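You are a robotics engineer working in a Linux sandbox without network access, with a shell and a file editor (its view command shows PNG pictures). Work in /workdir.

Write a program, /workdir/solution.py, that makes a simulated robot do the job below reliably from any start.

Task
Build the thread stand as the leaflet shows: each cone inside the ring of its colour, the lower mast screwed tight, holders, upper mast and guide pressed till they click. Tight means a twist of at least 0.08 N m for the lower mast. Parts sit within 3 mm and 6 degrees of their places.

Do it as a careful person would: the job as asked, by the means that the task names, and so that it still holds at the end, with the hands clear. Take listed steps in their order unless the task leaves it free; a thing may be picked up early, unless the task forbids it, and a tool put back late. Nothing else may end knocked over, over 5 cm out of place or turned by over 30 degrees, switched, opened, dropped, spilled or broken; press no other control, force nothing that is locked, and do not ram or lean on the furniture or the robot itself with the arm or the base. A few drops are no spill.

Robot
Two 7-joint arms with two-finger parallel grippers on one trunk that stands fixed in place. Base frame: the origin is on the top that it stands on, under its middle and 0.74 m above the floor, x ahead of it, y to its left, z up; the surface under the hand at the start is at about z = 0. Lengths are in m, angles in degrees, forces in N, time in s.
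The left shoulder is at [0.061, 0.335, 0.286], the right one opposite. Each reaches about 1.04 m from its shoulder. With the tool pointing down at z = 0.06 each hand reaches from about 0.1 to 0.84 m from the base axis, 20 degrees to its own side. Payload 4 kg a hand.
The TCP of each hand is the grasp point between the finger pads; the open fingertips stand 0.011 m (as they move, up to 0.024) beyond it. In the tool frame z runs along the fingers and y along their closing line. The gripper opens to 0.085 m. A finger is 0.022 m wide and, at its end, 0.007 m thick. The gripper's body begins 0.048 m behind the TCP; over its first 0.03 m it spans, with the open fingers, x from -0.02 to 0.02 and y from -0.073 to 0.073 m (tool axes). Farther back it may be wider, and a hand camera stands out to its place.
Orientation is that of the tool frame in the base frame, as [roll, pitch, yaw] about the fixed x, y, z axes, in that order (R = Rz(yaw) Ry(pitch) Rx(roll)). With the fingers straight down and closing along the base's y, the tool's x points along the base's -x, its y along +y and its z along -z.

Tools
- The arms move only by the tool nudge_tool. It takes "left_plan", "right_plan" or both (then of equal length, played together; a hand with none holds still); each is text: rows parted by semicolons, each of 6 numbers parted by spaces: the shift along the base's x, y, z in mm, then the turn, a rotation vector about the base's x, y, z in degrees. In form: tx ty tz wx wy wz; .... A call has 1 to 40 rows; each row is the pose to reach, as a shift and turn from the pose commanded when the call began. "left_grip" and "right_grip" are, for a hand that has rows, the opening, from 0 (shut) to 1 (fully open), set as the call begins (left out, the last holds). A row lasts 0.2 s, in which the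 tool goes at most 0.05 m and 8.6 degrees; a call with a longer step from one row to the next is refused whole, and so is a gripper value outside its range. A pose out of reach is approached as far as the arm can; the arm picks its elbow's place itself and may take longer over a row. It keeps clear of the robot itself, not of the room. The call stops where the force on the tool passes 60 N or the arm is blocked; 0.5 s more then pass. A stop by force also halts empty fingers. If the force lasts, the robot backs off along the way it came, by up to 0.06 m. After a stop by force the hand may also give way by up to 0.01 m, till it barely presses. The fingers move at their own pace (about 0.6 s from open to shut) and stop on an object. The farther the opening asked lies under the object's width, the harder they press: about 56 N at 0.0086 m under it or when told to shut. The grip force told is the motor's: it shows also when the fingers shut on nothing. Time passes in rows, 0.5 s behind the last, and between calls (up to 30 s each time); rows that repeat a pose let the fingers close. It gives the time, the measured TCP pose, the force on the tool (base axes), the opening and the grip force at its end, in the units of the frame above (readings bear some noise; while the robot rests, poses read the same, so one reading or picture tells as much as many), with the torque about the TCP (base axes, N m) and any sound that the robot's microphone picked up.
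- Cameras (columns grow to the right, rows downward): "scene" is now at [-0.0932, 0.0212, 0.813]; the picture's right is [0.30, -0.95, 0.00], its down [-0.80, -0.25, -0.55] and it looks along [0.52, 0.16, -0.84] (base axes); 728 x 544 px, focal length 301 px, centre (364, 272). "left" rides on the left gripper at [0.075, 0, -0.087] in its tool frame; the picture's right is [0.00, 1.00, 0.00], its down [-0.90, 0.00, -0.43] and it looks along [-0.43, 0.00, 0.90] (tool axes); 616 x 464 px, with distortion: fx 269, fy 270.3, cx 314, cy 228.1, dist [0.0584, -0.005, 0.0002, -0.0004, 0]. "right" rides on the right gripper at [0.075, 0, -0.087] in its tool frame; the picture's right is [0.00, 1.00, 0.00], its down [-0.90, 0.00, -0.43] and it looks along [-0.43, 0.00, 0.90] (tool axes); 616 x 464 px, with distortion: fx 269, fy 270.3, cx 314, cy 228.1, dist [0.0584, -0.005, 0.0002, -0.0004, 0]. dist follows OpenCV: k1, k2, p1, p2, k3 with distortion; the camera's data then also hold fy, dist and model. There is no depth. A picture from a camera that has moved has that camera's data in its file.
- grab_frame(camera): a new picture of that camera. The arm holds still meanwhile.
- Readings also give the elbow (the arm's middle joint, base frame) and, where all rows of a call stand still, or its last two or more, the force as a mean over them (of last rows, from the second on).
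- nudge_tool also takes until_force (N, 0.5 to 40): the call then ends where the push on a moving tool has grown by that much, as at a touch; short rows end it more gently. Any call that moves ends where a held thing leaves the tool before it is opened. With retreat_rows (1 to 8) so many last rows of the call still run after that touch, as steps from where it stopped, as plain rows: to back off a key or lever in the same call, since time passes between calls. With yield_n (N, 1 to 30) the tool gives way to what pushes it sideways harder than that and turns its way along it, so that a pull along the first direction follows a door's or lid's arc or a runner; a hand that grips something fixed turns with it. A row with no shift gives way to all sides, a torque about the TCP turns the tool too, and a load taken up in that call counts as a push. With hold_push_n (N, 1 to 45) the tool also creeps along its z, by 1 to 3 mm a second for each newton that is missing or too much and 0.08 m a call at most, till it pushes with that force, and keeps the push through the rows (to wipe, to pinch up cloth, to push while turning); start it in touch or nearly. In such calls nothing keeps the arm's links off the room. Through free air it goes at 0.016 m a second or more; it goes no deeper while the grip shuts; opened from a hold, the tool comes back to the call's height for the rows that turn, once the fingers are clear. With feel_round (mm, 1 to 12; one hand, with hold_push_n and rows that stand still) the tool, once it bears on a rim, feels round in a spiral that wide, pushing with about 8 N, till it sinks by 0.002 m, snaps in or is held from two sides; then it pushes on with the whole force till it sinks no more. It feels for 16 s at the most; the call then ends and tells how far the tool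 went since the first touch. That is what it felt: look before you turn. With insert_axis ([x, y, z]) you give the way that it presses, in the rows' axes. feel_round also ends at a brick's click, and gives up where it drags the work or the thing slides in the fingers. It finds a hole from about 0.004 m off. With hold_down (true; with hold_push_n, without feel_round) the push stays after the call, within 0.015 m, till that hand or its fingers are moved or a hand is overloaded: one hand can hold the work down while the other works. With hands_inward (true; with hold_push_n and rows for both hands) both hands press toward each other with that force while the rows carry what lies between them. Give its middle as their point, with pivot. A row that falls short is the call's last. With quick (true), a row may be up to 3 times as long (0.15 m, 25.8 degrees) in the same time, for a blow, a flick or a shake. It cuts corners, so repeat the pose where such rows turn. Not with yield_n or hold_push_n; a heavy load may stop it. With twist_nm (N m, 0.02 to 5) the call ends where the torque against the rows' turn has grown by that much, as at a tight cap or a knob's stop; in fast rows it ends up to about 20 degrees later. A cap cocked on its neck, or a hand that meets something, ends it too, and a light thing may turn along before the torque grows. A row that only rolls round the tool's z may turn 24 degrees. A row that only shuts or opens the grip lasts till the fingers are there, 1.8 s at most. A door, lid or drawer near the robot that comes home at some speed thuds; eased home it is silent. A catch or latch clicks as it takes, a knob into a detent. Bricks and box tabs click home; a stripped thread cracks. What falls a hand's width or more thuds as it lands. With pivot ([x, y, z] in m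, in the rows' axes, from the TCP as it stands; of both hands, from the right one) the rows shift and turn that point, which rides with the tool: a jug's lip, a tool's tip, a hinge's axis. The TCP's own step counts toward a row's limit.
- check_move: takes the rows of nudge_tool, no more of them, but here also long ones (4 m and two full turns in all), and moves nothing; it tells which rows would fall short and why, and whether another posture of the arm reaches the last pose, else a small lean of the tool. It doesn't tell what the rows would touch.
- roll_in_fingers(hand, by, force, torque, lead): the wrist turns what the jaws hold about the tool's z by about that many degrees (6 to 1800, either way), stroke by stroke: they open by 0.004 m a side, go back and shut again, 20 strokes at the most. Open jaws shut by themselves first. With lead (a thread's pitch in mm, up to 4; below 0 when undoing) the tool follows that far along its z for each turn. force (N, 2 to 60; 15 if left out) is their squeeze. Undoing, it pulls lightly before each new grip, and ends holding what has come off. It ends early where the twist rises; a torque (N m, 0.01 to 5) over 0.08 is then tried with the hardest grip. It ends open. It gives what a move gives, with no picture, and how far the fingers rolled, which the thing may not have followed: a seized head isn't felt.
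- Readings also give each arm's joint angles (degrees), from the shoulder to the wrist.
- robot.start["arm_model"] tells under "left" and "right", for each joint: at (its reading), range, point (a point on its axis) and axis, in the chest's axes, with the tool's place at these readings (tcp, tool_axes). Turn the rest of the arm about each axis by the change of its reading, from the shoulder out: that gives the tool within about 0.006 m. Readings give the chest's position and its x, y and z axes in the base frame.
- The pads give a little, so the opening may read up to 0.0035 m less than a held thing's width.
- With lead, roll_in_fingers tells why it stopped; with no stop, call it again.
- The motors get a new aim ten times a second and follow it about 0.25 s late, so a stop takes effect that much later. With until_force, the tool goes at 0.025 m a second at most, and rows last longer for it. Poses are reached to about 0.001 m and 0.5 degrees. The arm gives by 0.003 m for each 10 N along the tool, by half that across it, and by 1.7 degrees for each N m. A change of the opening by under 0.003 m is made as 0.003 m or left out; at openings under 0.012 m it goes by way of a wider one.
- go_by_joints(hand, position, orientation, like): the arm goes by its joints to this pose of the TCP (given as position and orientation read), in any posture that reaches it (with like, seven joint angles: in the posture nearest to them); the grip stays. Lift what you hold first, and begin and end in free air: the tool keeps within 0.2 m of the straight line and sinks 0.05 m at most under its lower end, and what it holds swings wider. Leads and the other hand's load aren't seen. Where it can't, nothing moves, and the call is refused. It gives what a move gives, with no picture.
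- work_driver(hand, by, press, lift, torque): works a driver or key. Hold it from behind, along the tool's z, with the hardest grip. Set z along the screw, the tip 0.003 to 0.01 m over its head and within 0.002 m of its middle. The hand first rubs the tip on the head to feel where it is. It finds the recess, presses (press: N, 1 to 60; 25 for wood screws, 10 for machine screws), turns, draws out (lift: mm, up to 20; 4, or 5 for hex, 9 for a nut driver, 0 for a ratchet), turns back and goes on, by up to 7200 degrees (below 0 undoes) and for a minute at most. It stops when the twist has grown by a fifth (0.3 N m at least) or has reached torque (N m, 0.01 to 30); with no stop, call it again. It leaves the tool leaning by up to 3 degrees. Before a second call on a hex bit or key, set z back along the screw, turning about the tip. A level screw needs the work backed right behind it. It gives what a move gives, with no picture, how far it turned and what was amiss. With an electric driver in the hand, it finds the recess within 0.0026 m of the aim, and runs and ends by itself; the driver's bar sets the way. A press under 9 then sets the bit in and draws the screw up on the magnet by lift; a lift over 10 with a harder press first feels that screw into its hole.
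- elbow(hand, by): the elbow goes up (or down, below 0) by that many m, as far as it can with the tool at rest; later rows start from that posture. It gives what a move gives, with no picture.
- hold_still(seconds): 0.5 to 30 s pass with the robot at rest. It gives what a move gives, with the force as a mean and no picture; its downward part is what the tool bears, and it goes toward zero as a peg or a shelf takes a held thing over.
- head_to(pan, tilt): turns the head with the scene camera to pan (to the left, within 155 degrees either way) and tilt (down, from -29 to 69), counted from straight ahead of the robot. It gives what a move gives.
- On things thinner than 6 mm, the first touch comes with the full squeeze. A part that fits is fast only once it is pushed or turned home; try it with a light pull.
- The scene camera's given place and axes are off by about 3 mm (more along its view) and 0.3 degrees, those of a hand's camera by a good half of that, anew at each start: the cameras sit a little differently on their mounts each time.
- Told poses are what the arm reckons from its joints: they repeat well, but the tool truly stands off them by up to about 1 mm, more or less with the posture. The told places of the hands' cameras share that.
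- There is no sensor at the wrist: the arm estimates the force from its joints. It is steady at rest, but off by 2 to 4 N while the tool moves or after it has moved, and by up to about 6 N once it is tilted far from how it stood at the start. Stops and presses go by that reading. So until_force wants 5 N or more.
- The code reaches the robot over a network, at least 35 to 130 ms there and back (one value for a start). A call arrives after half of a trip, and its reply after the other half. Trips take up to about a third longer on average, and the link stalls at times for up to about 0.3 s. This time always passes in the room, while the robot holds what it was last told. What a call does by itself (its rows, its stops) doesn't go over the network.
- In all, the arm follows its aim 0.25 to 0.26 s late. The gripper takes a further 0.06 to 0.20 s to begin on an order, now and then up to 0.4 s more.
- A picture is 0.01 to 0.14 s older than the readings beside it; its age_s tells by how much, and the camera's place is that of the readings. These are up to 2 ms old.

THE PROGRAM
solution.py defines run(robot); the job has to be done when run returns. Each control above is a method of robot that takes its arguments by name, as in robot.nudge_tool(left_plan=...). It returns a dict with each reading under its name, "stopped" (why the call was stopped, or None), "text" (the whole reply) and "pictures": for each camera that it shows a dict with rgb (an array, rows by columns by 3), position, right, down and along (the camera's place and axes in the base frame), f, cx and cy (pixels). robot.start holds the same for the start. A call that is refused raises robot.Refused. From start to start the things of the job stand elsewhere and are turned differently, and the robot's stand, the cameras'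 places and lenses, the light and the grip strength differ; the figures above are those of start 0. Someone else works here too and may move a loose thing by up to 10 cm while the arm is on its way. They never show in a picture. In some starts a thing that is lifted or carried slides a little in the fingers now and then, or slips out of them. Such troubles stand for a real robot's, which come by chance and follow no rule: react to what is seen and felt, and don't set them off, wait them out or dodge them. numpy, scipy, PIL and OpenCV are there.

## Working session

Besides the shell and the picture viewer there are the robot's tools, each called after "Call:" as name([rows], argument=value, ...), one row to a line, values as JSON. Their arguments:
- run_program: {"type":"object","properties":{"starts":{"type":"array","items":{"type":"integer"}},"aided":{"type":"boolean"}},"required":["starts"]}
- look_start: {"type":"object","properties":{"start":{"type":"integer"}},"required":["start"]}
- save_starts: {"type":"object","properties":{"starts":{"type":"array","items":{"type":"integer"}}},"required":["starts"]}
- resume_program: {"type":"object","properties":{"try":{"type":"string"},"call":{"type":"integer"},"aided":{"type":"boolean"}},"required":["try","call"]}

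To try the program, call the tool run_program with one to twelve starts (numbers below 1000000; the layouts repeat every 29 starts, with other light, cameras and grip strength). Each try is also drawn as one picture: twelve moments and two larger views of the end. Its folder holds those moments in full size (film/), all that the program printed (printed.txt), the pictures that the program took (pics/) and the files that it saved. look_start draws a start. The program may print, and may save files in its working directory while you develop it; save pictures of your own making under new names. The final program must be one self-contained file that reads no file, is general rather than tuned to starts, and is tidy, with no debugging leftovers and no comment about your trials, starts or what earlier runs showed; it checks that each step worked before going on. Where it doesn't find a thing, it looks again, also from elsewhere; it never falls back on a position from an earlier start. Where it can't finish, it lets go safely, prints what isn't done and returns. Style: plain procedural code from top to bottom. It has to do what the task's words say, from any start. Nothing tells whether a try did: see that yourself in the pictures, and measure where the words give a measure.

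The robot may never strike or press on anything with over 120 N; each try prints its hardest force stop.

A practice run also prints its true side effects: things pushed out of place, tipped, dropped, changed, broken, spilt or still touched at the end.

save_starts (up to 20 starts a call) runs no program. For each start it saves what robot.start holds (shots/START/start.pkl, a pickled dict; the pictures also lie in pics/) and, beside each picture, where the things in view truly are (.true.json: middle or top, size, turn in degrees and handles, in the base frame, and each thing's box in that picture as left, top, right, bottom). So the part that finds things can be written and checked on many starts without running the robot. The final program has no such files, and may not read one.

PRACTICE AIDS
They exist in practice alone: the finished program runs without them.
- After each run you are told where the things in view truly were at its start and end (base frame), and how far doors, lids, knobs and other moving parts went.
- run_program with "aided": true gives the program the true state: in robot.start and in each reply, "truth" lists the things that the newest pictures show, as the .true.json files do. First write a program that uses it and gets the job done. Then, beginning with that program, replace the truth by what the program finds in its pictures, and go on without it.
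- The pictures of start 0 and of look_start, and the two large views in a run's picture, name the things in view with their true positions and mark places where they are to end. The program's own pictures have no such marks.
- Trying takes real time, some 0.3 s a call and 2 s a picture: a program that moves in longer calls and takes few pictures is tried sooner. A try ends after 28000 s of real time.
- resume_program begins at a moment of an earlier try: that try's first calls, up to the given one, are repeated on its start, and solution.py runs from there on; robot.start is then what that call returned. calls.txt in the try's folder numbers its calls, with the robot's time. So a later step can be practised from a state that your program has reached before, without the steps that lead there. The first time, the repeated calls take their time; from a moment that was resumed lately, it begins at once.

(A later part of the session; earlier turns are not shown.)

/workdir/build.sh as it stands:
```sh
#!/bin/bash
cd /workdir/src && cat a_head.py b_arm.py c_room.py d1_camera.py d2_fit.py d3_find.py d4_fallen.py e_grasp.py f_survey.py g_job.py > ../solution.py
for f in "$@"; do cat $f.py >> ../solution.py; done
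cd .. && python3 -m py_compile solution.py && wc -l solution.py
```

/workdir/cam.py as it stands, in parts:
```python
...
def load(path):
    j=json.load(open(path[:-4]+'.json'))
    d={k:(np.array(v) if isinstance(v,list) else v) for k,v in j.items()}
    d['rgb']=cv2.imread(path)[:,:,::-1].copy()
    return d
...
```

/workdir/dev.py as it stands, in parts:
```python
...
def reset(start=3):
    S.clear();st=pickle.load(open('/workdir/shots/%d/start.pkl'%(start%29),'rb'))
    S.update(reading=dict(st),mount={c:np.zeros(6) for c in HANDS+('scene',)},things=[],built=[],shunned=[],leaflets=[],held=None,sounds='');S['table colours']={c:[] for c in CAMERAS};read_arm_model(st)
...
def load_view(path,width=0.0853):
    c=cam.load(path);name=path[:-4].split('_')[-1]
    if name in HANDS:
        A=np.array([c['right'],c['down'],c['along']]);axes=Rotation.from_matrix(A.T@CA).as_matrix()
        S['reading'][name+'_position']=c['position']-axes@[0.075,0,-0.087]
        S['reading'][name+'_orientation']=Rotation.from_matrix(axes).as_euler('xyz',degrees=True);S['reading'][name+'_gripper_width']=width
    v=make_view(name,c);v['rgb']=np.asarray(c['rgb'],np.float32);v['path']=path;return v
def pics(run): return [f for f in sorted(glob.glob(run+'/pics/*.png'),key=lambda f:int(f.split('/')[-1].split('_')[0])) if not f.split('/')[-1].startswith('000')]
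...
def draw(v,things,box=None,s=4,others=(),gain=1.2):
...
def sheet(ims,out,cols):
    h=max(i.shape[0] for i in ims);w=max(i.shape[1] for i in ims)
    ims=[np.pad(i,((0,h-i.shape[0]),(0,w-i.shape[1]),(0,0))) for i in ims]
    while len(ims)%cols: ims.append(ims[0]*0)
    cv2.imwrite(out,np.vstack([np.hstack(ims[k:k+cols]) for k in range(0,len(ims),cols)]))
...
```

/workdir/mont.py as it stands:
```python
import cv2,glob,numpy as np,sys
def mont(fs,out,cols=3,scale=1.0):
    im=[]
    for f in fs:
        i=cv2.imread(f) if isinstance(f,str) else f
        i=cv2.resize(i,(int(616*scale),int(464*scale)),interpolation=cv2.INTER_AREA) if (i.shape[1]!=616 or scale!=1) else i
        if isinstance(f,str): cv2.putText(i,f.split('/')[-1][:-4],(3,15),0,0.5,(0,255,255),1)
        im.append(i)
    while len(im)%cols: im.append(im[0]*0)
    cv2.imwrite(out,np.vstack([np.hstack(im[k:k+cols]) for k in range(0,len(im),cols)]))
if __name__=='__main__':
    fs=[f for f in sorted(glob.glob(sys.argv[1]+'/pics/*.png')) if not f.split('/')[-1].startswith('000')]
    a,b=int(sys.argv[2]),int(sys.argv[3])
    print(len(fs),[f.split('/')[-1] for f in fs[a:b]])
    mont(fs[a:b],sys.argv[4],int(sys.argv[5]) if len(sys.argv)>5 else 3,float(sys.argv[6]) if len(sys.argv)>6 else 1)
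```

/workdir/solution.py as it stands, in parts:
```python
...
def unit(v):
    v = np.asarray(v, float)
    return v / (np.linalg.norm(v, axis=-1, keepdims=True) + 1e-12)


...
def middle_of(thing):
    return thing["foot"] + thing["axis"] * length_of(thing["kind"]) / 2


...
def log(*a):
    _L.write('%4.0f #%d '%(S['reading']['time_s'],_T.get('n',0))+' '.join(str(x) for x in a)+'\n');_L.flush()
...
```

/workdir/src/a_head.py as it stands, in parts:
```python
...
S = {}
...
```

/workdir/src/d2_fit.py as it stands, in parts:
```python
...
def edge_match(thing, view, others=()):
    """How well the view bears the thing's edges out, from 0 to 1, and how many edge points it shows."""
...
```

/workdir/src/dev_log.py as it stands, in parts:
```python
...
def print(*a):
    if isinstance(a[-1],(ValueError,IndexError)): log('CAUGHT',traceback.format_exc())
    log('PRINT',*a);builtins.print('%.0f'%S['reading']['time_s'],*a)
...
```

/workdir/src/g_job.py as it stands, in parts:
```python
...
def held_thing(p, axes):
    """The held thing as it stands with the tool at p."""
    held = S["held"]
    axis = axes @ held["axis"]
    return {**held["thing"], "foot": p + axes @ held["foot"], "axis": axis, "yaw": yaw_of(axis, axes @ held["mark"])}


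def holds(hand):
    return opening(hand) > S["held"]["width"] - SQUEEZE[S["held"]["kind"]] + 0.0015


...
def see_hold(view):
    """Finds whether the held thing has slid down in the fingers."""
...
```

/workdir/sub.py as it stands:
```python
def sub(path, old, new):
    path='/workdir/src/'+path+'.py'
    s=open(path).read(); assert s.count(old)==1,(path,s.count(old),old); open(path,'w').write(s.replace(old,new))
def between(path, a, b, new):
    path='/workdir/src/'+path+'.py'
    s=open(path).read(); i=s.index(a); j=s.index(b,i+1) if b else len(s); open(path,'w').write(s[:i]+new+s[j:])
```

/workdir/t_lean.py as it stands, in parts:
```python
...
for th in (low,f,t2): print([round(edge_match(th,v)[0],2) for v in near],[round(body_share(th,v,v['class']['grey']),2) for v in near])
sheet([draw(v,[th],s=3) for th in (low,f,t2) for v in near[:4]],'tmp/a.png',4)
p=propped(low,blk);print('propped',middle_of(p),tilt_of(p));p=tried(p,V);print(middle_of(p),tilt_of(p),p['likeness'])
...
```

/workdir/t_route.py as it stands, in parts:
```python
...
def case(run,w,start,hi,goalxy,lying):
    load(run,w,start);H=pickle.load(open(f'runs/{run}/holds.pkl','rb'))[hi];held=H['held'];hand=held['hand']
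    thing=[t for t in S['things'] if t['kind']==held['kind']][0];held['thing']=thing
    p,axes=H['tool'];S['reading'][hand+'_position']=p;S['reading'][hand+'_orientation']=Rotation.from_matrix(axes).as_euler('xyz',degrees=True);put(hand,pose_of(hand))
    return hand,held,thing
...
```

```bash
cd /workdir; for s in 2961 2978 2985 2982 2964; do echo == $s; grep -E "SURVEY|PLAN|locate lower|hold|PRINT|CAUGHT" runs/034_start$s/log.txt | cut -c1-170 | head -24; done
```

```text
== 2961
 143 #66 SURVEY cpu 32 MB 546 13 of 13 leaflets 3 [('block', 0.54, '[331 -319 0]', ''), ('lower', 0.55, '[430 -377 12]', 'lying')]
 143 #66 PLAN upper 0 right [336 -346 86](0 0 0) [250 40 0] cpu 19
 182 #76   hold 0.68 w14.9 F46 d[0.0 0.0] 0.0 e[-0.7 0.5 -0.1]
 185 #79   hold 0.69 w14.9 F46 d[0.0 0.0] 0.0 e[-0.4 -0.2 -0.7]
 194 #84 PLAN lower 0 left [379 -352 28](335 -35 0) [450 -220 0] 
 216 #92   locate lower True 0.54 d[-0.9 -2.1 -0.1] e[-0.5 1.0 0.4] tilt 85/84
 218 #94   locate lower True 0.55 d[0.5 0.5 -0.1] e[-0.1 1.2 0.3] tilt 85/84
 226 #98   hold 0.38 w14.4 F37 d[0.0 0.0] 0.0 e[-1.0 -1.4 0.2] tilt 85/85
 232 #101   hold 0.56 w14.4 F37 d[0.0 0.0] 0.0 e[-0.7 -0.8 1.2]
 240 #106   locate lower True 0.52 d[-0.4 -0.3 0.0] e[-0.7 -1.6 -0.6]
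 240 #106 PLAN lower 0 right [449 -221 84](20 0 0) seat 
 261 #114   locate lower True 0.64 d[0.3 2.0 -0.0] e[-0.4 0.4 -0.6]
 263 #116   locate lower True 0.69 d[0.3 -0.1 -0.0] e[-0.1 0.3 -0.7]
 268 #120   hold 0.63 w14.9 F45 d[0.0 0.0] 0.0 e[0.5 0.6 0.4]
 270 #123   hold 0.45 w14.9 F44 d[0.0 0.0] 0.0 e[0.0 -0.5 -0.3]
 412 #134 PRINT The stand is built.
== 2978
 142 #64 SURVEY cpu 33 MB 546 13 of 13 leaflets 2 [('lower', 0.59, '[180 205 10]', 'lying')]
 142 #64 PLAN lower 0 left [216 162 30](-52 40 -8) [480 350 0] cpu 3
 183 #72   locate lower True 0.70 d[-1.3 -0.7 0.8] e[-1.0 -0.2 -0.6] tilt 84/84
 186 #74   locate lower True 0.62 d[-0.1 -0.1 0.2] e[-1.1 -0.2 -0.5] tilt 84/84
 194 #78   hold 0.35 w14.8 F48 d[0.0 0.0] 0.0 e[-0.4 0.1 -0.8] tilt 84/84
 199 #81   hold 0.54 w14.8 F49 d[-5.8 6.0] 0.0 e[-0.0 0.0 -8.7]
 208 #86   locate lower True 0.71 d[0.2 -0.5 -0.0] e[-0.4 -0.7 -0.7]
 208 #86 PLAN lower 0 left [481 349 84](0 0 0) seat 
 214 #91   locate lower True 0.70 d[-0.4 -0.1 -0.0] e[-0.8 -0.8 -0.7]
 216 #93   locate lower True 0.67 d[-0.2 -0.3 0.0] e[-1.0 -1.1 -0.7]
 222 #97   hold 0.63 w14.3 F44 d[0.0 0.0] 0.0 e[-0.6 -0.3 -0.6]
 225 #100   hold 0.57 w14.3 F44 d[0.0 0.0] 0.0 e[-1.1 0.0 -0.8]
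 360 #111 PRINT The stand is built.
== 2985
 151 #67 SURVEY cpu 33 MB 528 13 of 13 leaflets 3 [('lower', 0.47, '[381 -420 10]', 'lying')]
 151 #67 PLAN upper 0 right [359 -341 80](0 40 0) [120 -150 0] cpu 7
 187 #77   hold 0.67 w14.5 F32 d[0.0 0.0] 0.0 e[-3.6 0.4 0.2]
 191 #80   hold 0.52 w14.5 F31 d[0.0 0.0] 0.0 e[-1.4 -3.0 -0.4]
 199 #85 PLAN lower 0 right [375 -380 27](98 40 0) [430 -240 0] 
 204 #89   locate lower True 0.55 d[-0.1 -0.6 0.2] e[-1.3 -0.8 -1.1] tilt 83/83
 206 #91   locate lower True 0.53 d[0.3 -0.2 0.0] e[-0.6 -0.9 -1.3] tilt 84/83
 215 #95   hold 0.35 w14.8 F40 d[0.0 0.0] 0.0 e[-0.0 -0.7 -0.8] tilt 84/83
 221 #98   hold 0.36 w14.8 F41 d[-5.1 5.4] 0.0 e[0.5 -1.5 -8.2] tilt 0/1
 230 #103   locate lower True 0.64 d[-1.3 0.1 -0.0] e[-1.5 0.0 -0.7]
 230 #103 PLAN lower 0 left [429 -240 84](300 0 0) seat 
 252 #111   locate lower True 0.61 d[1.1 0.3 -0.0] e[-0.4 0.4 -0.7]
 254 #113   locate lower True 0.64 d[0.2 -0.1 -0.0] e[-0.2 0.2 -0.7]
 261 #117   hold 0.55 w14.8 F36 d[0.0 0.0] 0.0 e[0.2 -0.8 -1.1] tilt 0/1
 263 #120   hold 0.45 w14.8 F36 d[0.0 0.0] 0.0 e[0.4 -0.7 -0.1]
 413 #132 PRINT The stand is built.
== 2982
 111 #59 SURVEY cpu 29 MB 531 13 of 13 leaflets 3 [('lower', 0.6, '[372 171 12]', 'lying')]
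 111 #59 PLAN lower 0 right [405 209 26](49 0 0) [321 50 12]lying cpu 4
 134 #63   locate lower True 0.49 d[0.3 -1.2 0.1] e[0.7 -1.4 -0.6] tilt 93/93
 136 #65   locate lower True 0.48 d[0.1 0.2 0.4] e[0.9 -1.3 -0.3] tilt 93/93
 142 #69   hold 0.30 w12.4 F2 d[-0.0 14.6] 0.0 e[-8.0 -11.8 27.9] tilt 92/70
 142 #71 PRINT Trouble: the right hand was stopped on its way: stopped in row 1 (right hand): the held thing left the tool; the commanded pose is now the measured one
 238 #129 SURVEY cpu 37 MB 548 13 of 13 leaflets 3 [('lower', 0.52, '[406 184 13]', 'lying')]
 238 #129 PLAN lower 0 left [419 220 32](66 27 -15) [321 50 12]lying cpu 5
 272 #133   locate lower True 0.55 d[0.1 0.3 -0.5] e[1.5 0.0 -0.2] tilt 94/93
 275 #135   locate lower True 0.53 d[-0.1 -0.2 -0.0] e[1.5 -0.2 -0.2] tilt 94/93
 284 #139   hold 0.42 w14.3 F48 d[0.0 0.0] 0.0 e[1.5 0.1 0.1] tilt 93/92
 287 #142   hold 0.32 w14.3 F47 d[0.0 0.0] 0.0 e[1.0 -0.5 -0.0] tilt 92/91
 295 #147   locate lower True 0.36 d[-0.0 2.1 0.1] e[1.0 2.6 -0.2] tilt 93/94
 295 #147 PLAN lower 0 right [361 52 28](-0 35 0) [370 50 0] 
 317 #155   locate lower True 0.43 d[0.9 -4.0 0.8] e[1.9 -0.1 0.6] tilt 93/94
 319 #157   locate lower True 0.51 d[0.4 0.3 0.9] e[2.2 -1.1 1.5] tilt 93/94
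 325 #161   hold 0.30 w14.9 F50 d[0.0 0.0] 0.0 e[2.2 -0.1 1.9] tilt 93/94
 329 #164   hold 0.18 w14.9 F49 d[0.0 0.0] 0.0 e[-1.5 0.9 1.5] tilt 0/1
 338 #169   locate lower True 0.64 d[-1.1 -1.1 -0.0] e[-1.4 -1.5 -0.7]
 338 #169 PLAN lower 0 left [369 49 84](320 0 0) seat 
 361 #177   locate lower True 0.71 d[1.1 2.4 -0.0] e[-0.3 1.0 -0.7]
 363 #179   locate lower True 0.70 d[0.0 -0.0 -0.0] e[-0.3 1.0 -0.7]
 368 #183   hold 0.70 w14.9 F52 d[0.0 0.0] 0.0 e[-0.6 0.8 0.5]
 373 #186   hold 0.62 w14.9 F51 d[0.0 0.0] 0.0 e[-0.7 -0.2 0.1]
== 2964
 150 #67 SURVEY cpu 34 MB 542 13 of 13 leaflets 2 [('lower', 0.59, '[456 -317 12]', 'lying')]
 150 #67 PLAN lower 0 right [435 -338 32](-140 -20 -15) [285 177 12]lying cpu 7
 182 #71   locate lower True 0.65 d[1.0 0.8 -0.1] e[0.2 1.6 -1.0] tilt 93/93
 184 #73   locate lower True 0.60 d[-0.5 0.7 -0.2] e[0.3 1.5 -1.2] tilt 93/93
 192 #77   hold 0.55 w14.9 F43 d[0.0 0.0] 0.0 e[0.6 1.8 -0.7] tilt 93/94
 199 #82   hold 0.28 w14.9 F43 d[0.0 0.0] 0.0 e[-0.9 -1.4 -0.3] tilt 93/94
 208 #87   locate lower True 0.46 d[5.7 -0.5 -0.1] e[-0.1 0.4 -0.4] tilt 93/93
 208 #87 PLAN lower 0 left [316 227 28](63 35 0) [130 -140 0] 
 229 #95   locate lower True 0.66 d[0.1 -0.6 0.3] e[1.4 -0.9 -0.1] tilt 93/93
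 231 #97   locate lower True 0.67 d[-0.1 0.4 0.8] e[1.3 -0.5 0.7] tilt 93/93
 237 #101   hold 0.36 w14.9 F36 d[0.0 0.0] 0.0 e[0.4 0.3 0.9] tilt 93/94
 246 #104   hold 0.32 w14.9 F36 d[0.0 0.0] 0.0 e[0.9 -0.6 -0.3] tilt 0/1
 254 #109   locate lower True 0.69 d[0.6 0.4 -0.0] e[1.1 0.5 -0.7]
 254 #109 PLAN lower 0 left [130 -140 84](280 0 0) seat 
 262 #114   locate lower True 0.60 d[-1.8 -0.5 -0.0] e[-0.6 -0.1 -0.7]
 264 #116   locate lower True 0.60 d[-0.4 0.4 0.0] e[-1.0 0.3 -0.6]
 269 #120   hold 0.38 w14.9 F38 d[0.0 0.0] 0.0 e[-0.2 0.9 -0.4]
 273 #123   hold 0.25 w14.9 F38 d[0.0 0.0] 0.0 e[-0.3 1.0 -0.8]
 410 #134 PRINT The stand is built.
```

```bash
cd /workdir; cat > t_hold.py <<'E'
from dev import *
ims=[]
for run,st in (('034_start2978',20),('034_start2985',27)):
    reset(st);H=pickle.load(open(f'runs/{run}/holds.pkl','rb'));P=pics('runs/'+run)
    for h in H:
        if h['held']['kind']!='lower': continue
        S['mount']=h['mount'];S['held']=dict(h['held'])
        v=load_view(P[h['pic']],h['width']);v['tool']=h['tool']
        e=held_thing(*v['tool']);see_hold(v);s=held_thing(*v['tool'])
        print(run,P[h['pic']][-14:],h['truth'],edge_match(e,v),edge_match(s,v),s['foot']-e['foot'])
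        if np.linalg.norm(s['foot']-e['foot'])>0.002: ims+=[draw(v,[e],s=2,box=(190,150,250,250)),draw(v,[s],s=2,box=(190,150,250,250))]
sheet(ims,'tmp/a.png',4)
E
python3 t_hold.py; grep -H "hold " runs/0[23]*/log.txt | grep -v "d\[0.0 0.0\]" | cut -c1-150
```

```text
034_start2978 s/099_left.png e[-0.4 0.1 -0.8] tilt 84/84 (0.32256031945784475, 136) (0.32256031945784475, 136) [0. 0. 0.]
034_start2978 s/102_left.png e[-0.0 0.0 -0.4] (0.18493319012854387, 79) (0.5378172336721958, 77) [ 0.      0.     -0.0083]
034_start2978 s/119_left.png e[-0.6 -0.3 -0.6] (0.6296290021507434, 219) (0.6296290021507434, 219) [0. 0. 0.]
034_start2978 s/122_left.png e[-1.1 0.0 -0.8] (0.5755984898385877, 219) (0.5755984898385877, 219) [0. 0. 0.]
034_start2985 /115_right.png e[-0.0 -0.7 -0.8] tilt 84/83 (0.3311332090817128, 105) (0.3311332090817128, 105) [0. 0. 0.]
034_start2985 /119_right.png e[0.5 -1.5 -0.8] tilt 0/1 (0.11666141328435028, 105) (0.36361517177960934, 91) [ 0.     -0.     -0.0075]
034_start2985 s/140_left.png e[0.2 -0.8 -1.1] tilt 0/1 (0.5604766917684741, 238) (0.5604766917684741, 238) [0. 0. 0.]
034_start2985 s/143_left.png e[0.4 -0.7 -0.1] (0.48213762878890176, 241) (0.48213762878890176, 241) [0. 0. 0.]
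runs/021_start18/log.txt: 804 #350   hold 0.49 w58.0 F24 d[-0.0 2.0] 0.0 e[-0.2 -0.3 -2.9]
runs/021_start19/log.txt: 135 #59   hold 0.34 w14.7 F48 d[-2.9 1.7] 0.0 e[-0.9 2.1 -4.8] tilt 0/1
runs/021_start21/log.txt: 137 #74   hold 0.55 w14.8 F39 d[-2.5 1.5] 0.0 e[-0.6 0.5 -1.6] tilt 0/1
runs/021_start21/log.txt: 437 #211   hold 0.51 w35.6 F45 d[-0.2 2.1] 0.0 e[0.6 -0.2 -0.5] y-0
runs/021_start21/log.txt: 482 #236   hold 0.69 w39.3 F31 d[-0.0 4.5] 0.0 e[-2.3 0.2 -5.3]
runs/021_start22/log.txt: 113 #59   hold 0.39 w14.8 F52 d[-3.4 2.1] 0.0 e[1.3 -0.4 0.6]
runs/023_start22/log.txt: 198 #91   hold 0.51 w14.8 F43 d[-1.8 1.1] 0.0 e[-0.2 0.0 -0.3] tilt 0/1
runs/023_start7/log.txt: 876 #394   hold 0.67 w38.4 F36 d[-0.0 2.1] 0.0 e[-0.9 0.6 0.6]
runs/024_start32/log.txt: 212 #99   hold 0.59 w14.7 F46 d[-1.9 0.8] 0.0 e[-0.5 1.2 0.8] tilt 0/1
runs/024_start38/log.txt:1702 #804   hold 0.52 w37.2 F42 d[-0.2 2.2] 0.0 e[-0.3 -0.0 0.3] y-3 tilt 98/101
runs/024_start43/log.txt: 249 #123   hold 0.63 w8.1 F34 d[-0.0 17.1] 0.0 e[0.8 -1.2 8.9] tilt 0/1
runs/024_start43/log.txt:1612 #738   hold 0.50 w34.5 F38 d[1.4 2.4] 0.0 e[-0.6 3.7 1.7] y-1 tilt 95/97
runs/025_start29/log.txt: 910 #421   hold 0.69 w38.0 F26 d[0.0 3.8] 0.0 -
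runs/030_start30/log.txt: 659 #291   hold 0.34 w35.6 F46 d[-2.5 6.8] 0.0 -
runs/030_start49/log.txt: 203 #83   hold 0.62 w14.9 F41 d[-1.9 1.9] 0.0 -
runs/034_start2978/log.txt: 199 #81   hold 0.54 w14.8 F49 d[-5.8 6.0] 0.0 e[-0.0 0.0 -8.7]
runs/034_start2982/log.txt: 142 #69   hold 0.30 w12.4 F2 d[-0.0 14.6] 0.0 e[-8.0 -11.8 27.9] tilt 92/70
runs/034_start2985/log.txt: 221 #98   hold 0.36 w14.8 F41 d[-5.1 5.4] 0.0 e[0.5 -1.5 -8.2] tilt 0/1
```

View /workdir/tmp/a.png

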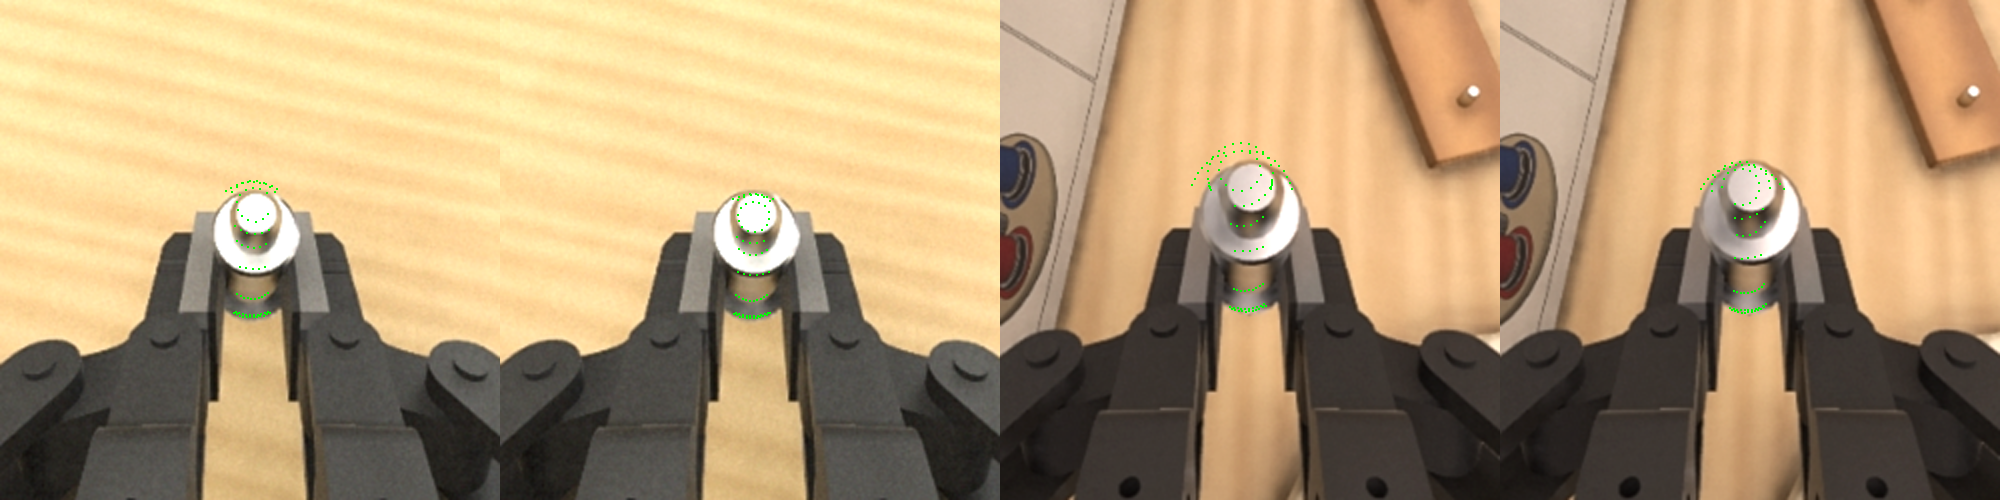

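```bash
cd /workdir; python3 - <<'E'
from sub import sub
sub('g_job','''    """Finds whether the held thing has slid down in the fingers."""
''','''    """Finds whether the held thing has slid down in the fingers, unless it is seen from straight above."""
''')
sub('g_job','''    if better and expected["foot"][2] - slid["foot"][2] > 0.002:
''','''    from_aside = unit(view["position"] - middle_of(expected))[2] < 0.95
    if better and from_aside and expected["foot"][2] - slid["foot"][2] > 0.002:
''')
E
python3 t_hold.py 2>&1 | cut -c1-150 | head -8; ./build.sh; python3 wrap.py; md5sum solution.py; cp -r src tmp/src_bak9; grep -c "_wrap\|log(" solution.py; python3 -c "print([(s,s%29) for s in (3014,3021,3026,3004,3007)])"; rm -rf runs/034_*/pics runs/034_*/film; df -h . | tail -1
```

```text
034_start2978 s/099_left.png e[-0.4 0.1 -0.8] tilt 84/84 (0.32256031945784475, 136) (0.32256031945784475, 136) [0. 0. 0.]
034_start2978 s/102_left.png e[-0.0 0.0 -0.4] (0.18493319012854387, 79) (0.18493319012854387, 79) [0. 0. 0.]
034_start2978 s/119_left.png e[-0.6 -0.3 -0.6] (0.6296290021507434, 219) (0.6296290021507434, 219) [0. 0. 0.]
034_start2978 s/122_left.png e[-1.1 0.0 -0.8] (0.5755984898385877, 219) (0.5755984898385877, 219) [0. 0. 0.]
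034_start2985 /115_right.png e[-0.0 -0.7 -0.8] tilt 84/83 (0.3311332090817128, 105) (0.3311332090817128, 105) [0. 0. 0.]
034_start2985 /119_right.png e[0.5 -1.5 -0.8] tilt 0/1 (0.11666141328435028, 105) (0.11666141328435028, 105) [0. 0. 0.]
034_start2985 s/140_left.png e[0.2 -0.8 -1.1] tilt 0/1 (0.5604766917684741, 238) (0.5604766917684741, 238) [0. 0. 0.]
034_start2985 s/143_left.png e[0.4 -0.7 -0.1] (0.48213762878890176, 241) (0.48213762878890176, 241) [0. 0. 0.]
2325 solution.py
f257d87ddd247c1ad7db6d8440c56e71  solution.py
2
[(3014, 27), (3021, 5), (3026, 10), (3004, 17), (3007, 20)]
/dev/vda        252G  3.0G   79G   4% /
```

Call:
run_program(starts=[3014,3021,3026,3004,3007])

```text
start 3014: the program ran to its end; ended at 907 s after 410 calls; force stops 0; side effects: none; picture: runs/035_start3014/film.png
truly, at the start (base frame, m): thread stand base middle [0.325, -0.09, 0.034], turned -91.0 degrees; cone cup middle [0.109, -0.016, 0.006], turned -118.0 degrees; red thread cone middle [0.202, -0.488, 0.05], turned 69.0 degrees; cone cup middle [0.318, 0.1, 0.006], turned -111.0 degrees; blue thread cone middle [0.24, -0.26, 0.05], turned -55.0 degrees; cone cup middle [0.427, 0.124, 0.006], turned -48.0 degrees; yellow thread cone middle [0.191, -0.347, 0.05], turned 32.0 degrees; cone holder middle [0.18, 0.194, 0.02], turned -51.0 degrees; cone holder middle [0.299, 0.199, 0.02], turned -164.0 degrees; cone holder middle [0.216, 0.06, 0.02], turned -123.0 degrees; lower mast middle [0.375, -0.371, 0.018], turned -155.0 degrees; upper mast middle [0.355, -0.34, 0.055], turned -75.0 degrees; thread guide middle [0.3, 0.335, 0.011], turned 122.0 degrees; thread stand leaflet middle [0.595, -0.241, 0.133], turned -97.0 degrees; music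 box leaflet middle [0.586, 0.265, 0.133], turned 90.0 degrees; peg block middle [0.348, -0.313, 0.011], turned -75.0 degrees
truly, at the end (base frame, m): thread stand base middle [0.325, -0.09, 0.034], turned -91.0 degrees; cone cup middle [0.355, -0.143, 0.022], turned -7.0 degrees; red thread cone middle [0.266, -0.09, 0.07], turned 150.0 degrees; cone cup middle [0.356, -0.039, 0.022], turned -161.0 degrees; blue thread cone middle [0.356, -0.143, 0.07], turned -44.0 degrees; cone cup middle [0.266, -0.09, 0.022], turned -78.0 degrees; yellow thread cone middle [0.356, -0.04, 0.07], turned -88.0 degrees; cone holder middle [0.355, -0.143, 0.04], turned -19.0 degrees; lower mast middle [0.325, -0.09, 0.066], turned 69.0 degrees; upper mast middle [0.325, -0.09, 0.144], turned 15.0 degrees; thread guide middle [0.333, -0.077, 0.187], turned 149.0 degrees; small yellow t-shirt middle [0.176, -0.74, 0.034], its own corners (two of the hem, then the upper outer ends) [[0.08, -0.775, 0.007], [0.17, -0.781, 0.003], [0.245, -0.811, 0.002], [0.143, -0.645, 0.002]], the middle of its top edge [0.277, -0.703, 0.01], 23% lying open
The stand is built.

start 3021: the program ran to its end; ended at 969 s after 424 calls; force stops 0; side effects: none; picture: runs/035_start3021/film.png
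truly, at the start (base frame, m): thread stand base middle [0.375, 0.293, 0.034], turned -127.0 degrees; cone cup middle [0.304, 0.501, 0.006], turned -94.0 degrees; red thread cone middle [0.102, 0.063, 0.05], turned 78.0 degrees; cone cup middle [0.581, 0.251, 0.006], turned 43.0 degrees; blue thread cone middle [0.242, 0.108, 0.05], turned 180.0 degrees; cone cup middle [0.568, 0.393, 0.006], turned 149.0 degrees; yellow thread cone middle [0.153, 0.2, 0.05], turned -161.0 degrees; cone holder middle [0.495, 0.161, 0.02], turned 107.0 degrees; cone holder middle [0.451, 0.455, 0.02], turned 169.0 degrees; cone holder middle [0.658, 0.422, 0.02], turned 101.0 degrees; lower mast middle [0.402, 0.06, 0.01], turned -56.0 degrees; upper mast middle [0.3, 0.02, 0.055], turned -129.0 degrees; thread guide middle [0.784, 0.494, 0.011], turned 40.0 degrees; thread stand leaflet middle [0.541, -0.045, 0.133], turned -130.0 degrees; peg block middle [0.318, 0.042, 0.011], turned -129.0 degrees
truly, at the end (base frame, m): thread stand base middle [0.375, 0.293, 0.034], turned -127.0 degrees; cone cup middle [0.367, 0.233, 0.022], turned -84.0 degrees; red thread cone middle [0.328, 0.328, 0.07], turned 178.0 degrees; cone cup middle [0.327, 0.329, 0.022], turned 32.0 degrees; blue thread cone middle [0.369, 0.233, 0.07], turned 166.0 degrees; cone cup middle [0.431, 0.316, 0.022], turned 118.0 degrees; yellow thread cone middle [0.431, 0.316, 0.07], turned 168.0 degrees; cone holder middle [0.368, 0.233, 0.04], turned 131.0 degrees; cone holder middle [0.43, 0.316, 0.04], turned -180.0 degrees; lower mast middle [0.375, 0.293, 0.066], turned -38.0 degrees; upper mast middle [0.375, 0.293, 0.144], turned -88.0 degrees; thread guide middle [0.373, 0.278, 0.187], turned -7.0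 degrees; flybar middle [0.112, -0.496, 0.009], turned 45.0 degrees; building stand middle [0.166, -0.576, 0.01], turned 45.0 degrees
Trouble: the cup is no longer where it was
The stand is built.

start 3026: the program ran to its end; ended at 997 s after 481 calls; force stops 0; side effects: none; picture: runs/035_start3026/film.png
truly, at the start (base frame, m): thread stand base middle [0.324, -0.143, 0.034], turned -97.0 degrees; cone cup middle [0.11, 0.007, 0.006], turned 0.0 degrees; red thread cone middle [0.286, -0.541, 0.051], turned -26.0 degrees; cone cup middle [0.425, 0.289, 0.006], turned 101.0 degrees; blue thread cone middle [0.268, -0.412, 0.05], turned 93.0 degrees; cone cup middle [0.321, 0.053, 0.006], turned -87.0 degrees; yellow thread cone middle [0.37, -0.438, 0.05], turned 17.0 degrees; cone holder middle [0.149, 0.119, 0.02], turned -118.0 degrees; cone holder middle [0.145, -0.079, 0.02], turned 174.0 degrees; cone holder middle [0.409, 0.116, 0.02], turned -103.0 degrees; lower mast middle [0.19, -0.447, 0.01], turned 156.0 degrees; upper mast middle [0.424, -0.357, 0.055], turned -84.0 degrees; thread guide middle [0.209, 0.243, 0.011], turned -150.0 degrees; thread stand leaflet middle [0.61, -0.251, 0.133], turned -92.0 degrees; peg block middle [0.421, -0.329, 0.011], turned -84.0 degrees; music box leaflet middle [0.586, 0.215, 0.133], turned 90.0 degrees
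truly, at the end (base frame, m): thread stand base middle [0.325, -0.143, 0.034], turned -97.0 degrees; cone cup middle [0.348, -0.198, 0.022], turned 1.0 degrees; red thread cone middle [0.266, -0.136, 0.07], turned 44.0 degrees; cone cup middle [0.361, -0.095, 0.022], turned 61.0 degrees; blue thread cone middle [0.348, -0.198, 0.07], turned 83.0 degrees; cone cup middle [0.265, -0.136, 0.022], turned -107.0 degrees; yellow thread cone middle [0.361, -0.095, 0.07], turned 77.0 degrees; cone holder middle [0.348, -0.198, 0.04], turned -90.0 degrees; cone holder middle [0.265, -0.135, 0.04], turned -150.0 degrees; lower mast middle [0.325, -0.143, 0.066], turned -42.0 degrees; upper mast middle [0.325, -0.143, 0.144], turned -41.0 degrees; thread guide middle [0.334, -0.131, 0.187], turned 141.0 degrees; small yellow t-shirt middle [0.176, -0.79, 0.034], its own corners (two of the hem, then the upper outer ends) [[0.08, -0.825, 0.007], [0.17, -0.831, 0.003], [0.245, -0.861, 0.002], [0.143, -0.695, 0.002]], the middle of its top edge [0.277, -0.753, 0.01], 23% lying open
Trouble: the right hand finds no way to carry the lower
Trouble: the cup is no longer where it was
The stand is built.

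start 3004: the program ran to its end; ended at 1001 s after 465 calls; force stops 0; side effects: none; picture: runs/035_start3004/film.png
truly, at the start (base frame, m): thread stand base middle [0.211, 0.0, 0.034], turned -94.0 degrees; cone cup middle [0.068, 0.184, 0.006], turned -35.0 degrees; red thread cone middle [0.218, -0.191, 0.05], turned 70.0 degrees; cone cup middle [0.273, 0.178, 0.006], turned -88.0 degrees; blue thread cone middle [0.285, -0.297, 0.05], turned -102.0 degrees; cone cup middle [0.375, 0.366, 0.006], turned -26.0 degrees; yellow thread cone middle [0.013, -0.143, 0.05], turned 28.0 degrees; cone holder middle [0.275, 0.253, 0.02], turned 91.0 degrees; cone holder middle [0.358, 0.261, 0.02], turned 110.0 degrees; cone holder middle [0.182, 0.224, 0.02], turned 152.0 degrees; lower mast middle [0.371, -0.321, 0.01], turned -165.0 degrees; upper mast middle [0.378, -0.139, 0.055], turned -102.0 degrees; thread guide middle [0.233, 0.424, 0.011], turned 146.0 degrees; music box leaflet middle [0.536, 0.365, 0.133], turned 90.0 degrees; thread stand leaflet middle [0.553, -0.08, 0.133], turned -86.0 degrees; peg block middle [0.384, -0.112, 0.011], turned -102.0 degrees
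truly, at the end (base frame, m): thread stand base middle [0.212, 0.0, 0.034], turned -94.0 degrees; cone cup middle [0.152, 0.005, 0.022], turned -26.0 degrees; red thread cone middle [0.153, 0.004, 0.07], turned 100.0 degrees; cone cup middle [0.237, -0.053, 0.022], turned -114.0 degrees; blue thread cone middle [0.237, -0.053, 0.07], turned -53.0 degrees; cone cup middle [0.245, 0.05, 0.022], turned -167.0 degrees; yellow thread cone middle [0.244, 0.05, 0.07], turned -52.0 degrees; cone holder middle [0.238, -0.053, 0.04], turned -149.0 degrees; lower mast middle [0.212, 0.0, 0.066], turned 114.0 degrees; upper mast middle [0.212, 0.0, 0.144], turned -61.0 degrees; thread guide middle [0.219, 0.013, 0.187], turned 149.0 degrees; small yellow t-shirt middle [0.126, -0.64, 0.034], its own corners (two of the hem, then the upper outer ends) [[0.03, -0.675, 0.007], [0.12, -0.681, 0.003], [0.195, -0.711, 0.002], [0.093, -0.545, 0.002]], the middle of its top edge [0.227, -0.603, 0.01], 23% lying open
Trouble: the cone is no longer where it was
The stand is built.

start 3007: the program ran to its end; ended at 839 s after 396 calls; force stops 0; side effects: none; picture: runs/035_start3007/film.png
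truly, at the start (base frame, m): thread stand base middle [0.4, 0.15, 0.034], turned 180.0 degrees; cone cup middle [0.583, 0.265, 0.006], turned -170.0 degrees; red thread cone middle [0.234, 0.411, 0.05], turned -81.0 degrees; cone cup middle [0.573, 0.113, 0.006], turned -134.0 degrees; blue thread cone middle [0.11, 0.014, 0.05], turned -42.0 degrees; cone cup middle [0.571, 0.015, 0.006], turned -12.0 degrees; yellow thread cone middle [0.211, -0.024, 0.05], turned 13.0 degrees; cone holder middle [0.657, 0.137, 0.02], turned -29.0 degrees; cone holder middle [0.738, 0.301, 0.02], turned 7.0 degrees; cone holder middle [0.676, 0.048, 0.02], turned 137.0 degrees; lower mast middle [0.209, 0.166, 0.017], turned -157.0 degrees; upper mast middle [0.168, 0.109, 0.055], turned -164.0 degrees; thread guide middle [0.805, 0.143, 0.011], turned -122.0 degrees; thread stand leaflet middle [0.3, -0.173, 0.133], turned 179.0 degrees; new comb middle [0.405, -0.324, 0.016], turned 0.0 degrees; music box leaflet middle [0.765, -0.136, 0.133], turned 0.0 degrees
truly, at the end (base frame, m): thread stand base middle [0.4, 0.15, 0.034], turned -180.0 degrees; cone cup middle [0.4, 0.209, 0.022], turned 140.0 degrees; red thread cone middle [0.4, 0.209, 0.07], turned 180.0 degrees; cone cup middle [0.349, 0.12, 0.022], turned -114.0 degrees; blue thread cone middle [0.348, 0.12, 0.07], turned 77.0 degrees; cone cup middle [0.452, 0.12, 0.022], turned -43.0 degrees; yellow thread cone middle [0.453, 0.119, 0.07], turned 53.0 degrees; cone holder middle [0.452, 0.12, 0.04], turned -9.0 degrees; lower mast middle [0.4, 0.15, 0.066], turned 82.0 degrees; upper mast middle [0.4, 0.15, 0.144], turned 166.0 degrees; thread guide middle [0.387, 0.142, 0.187], turned -60.0 degrees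; motor middle [-0.115, -0.31, 0.018], turned 0.0 degrees
The stand is built.
```

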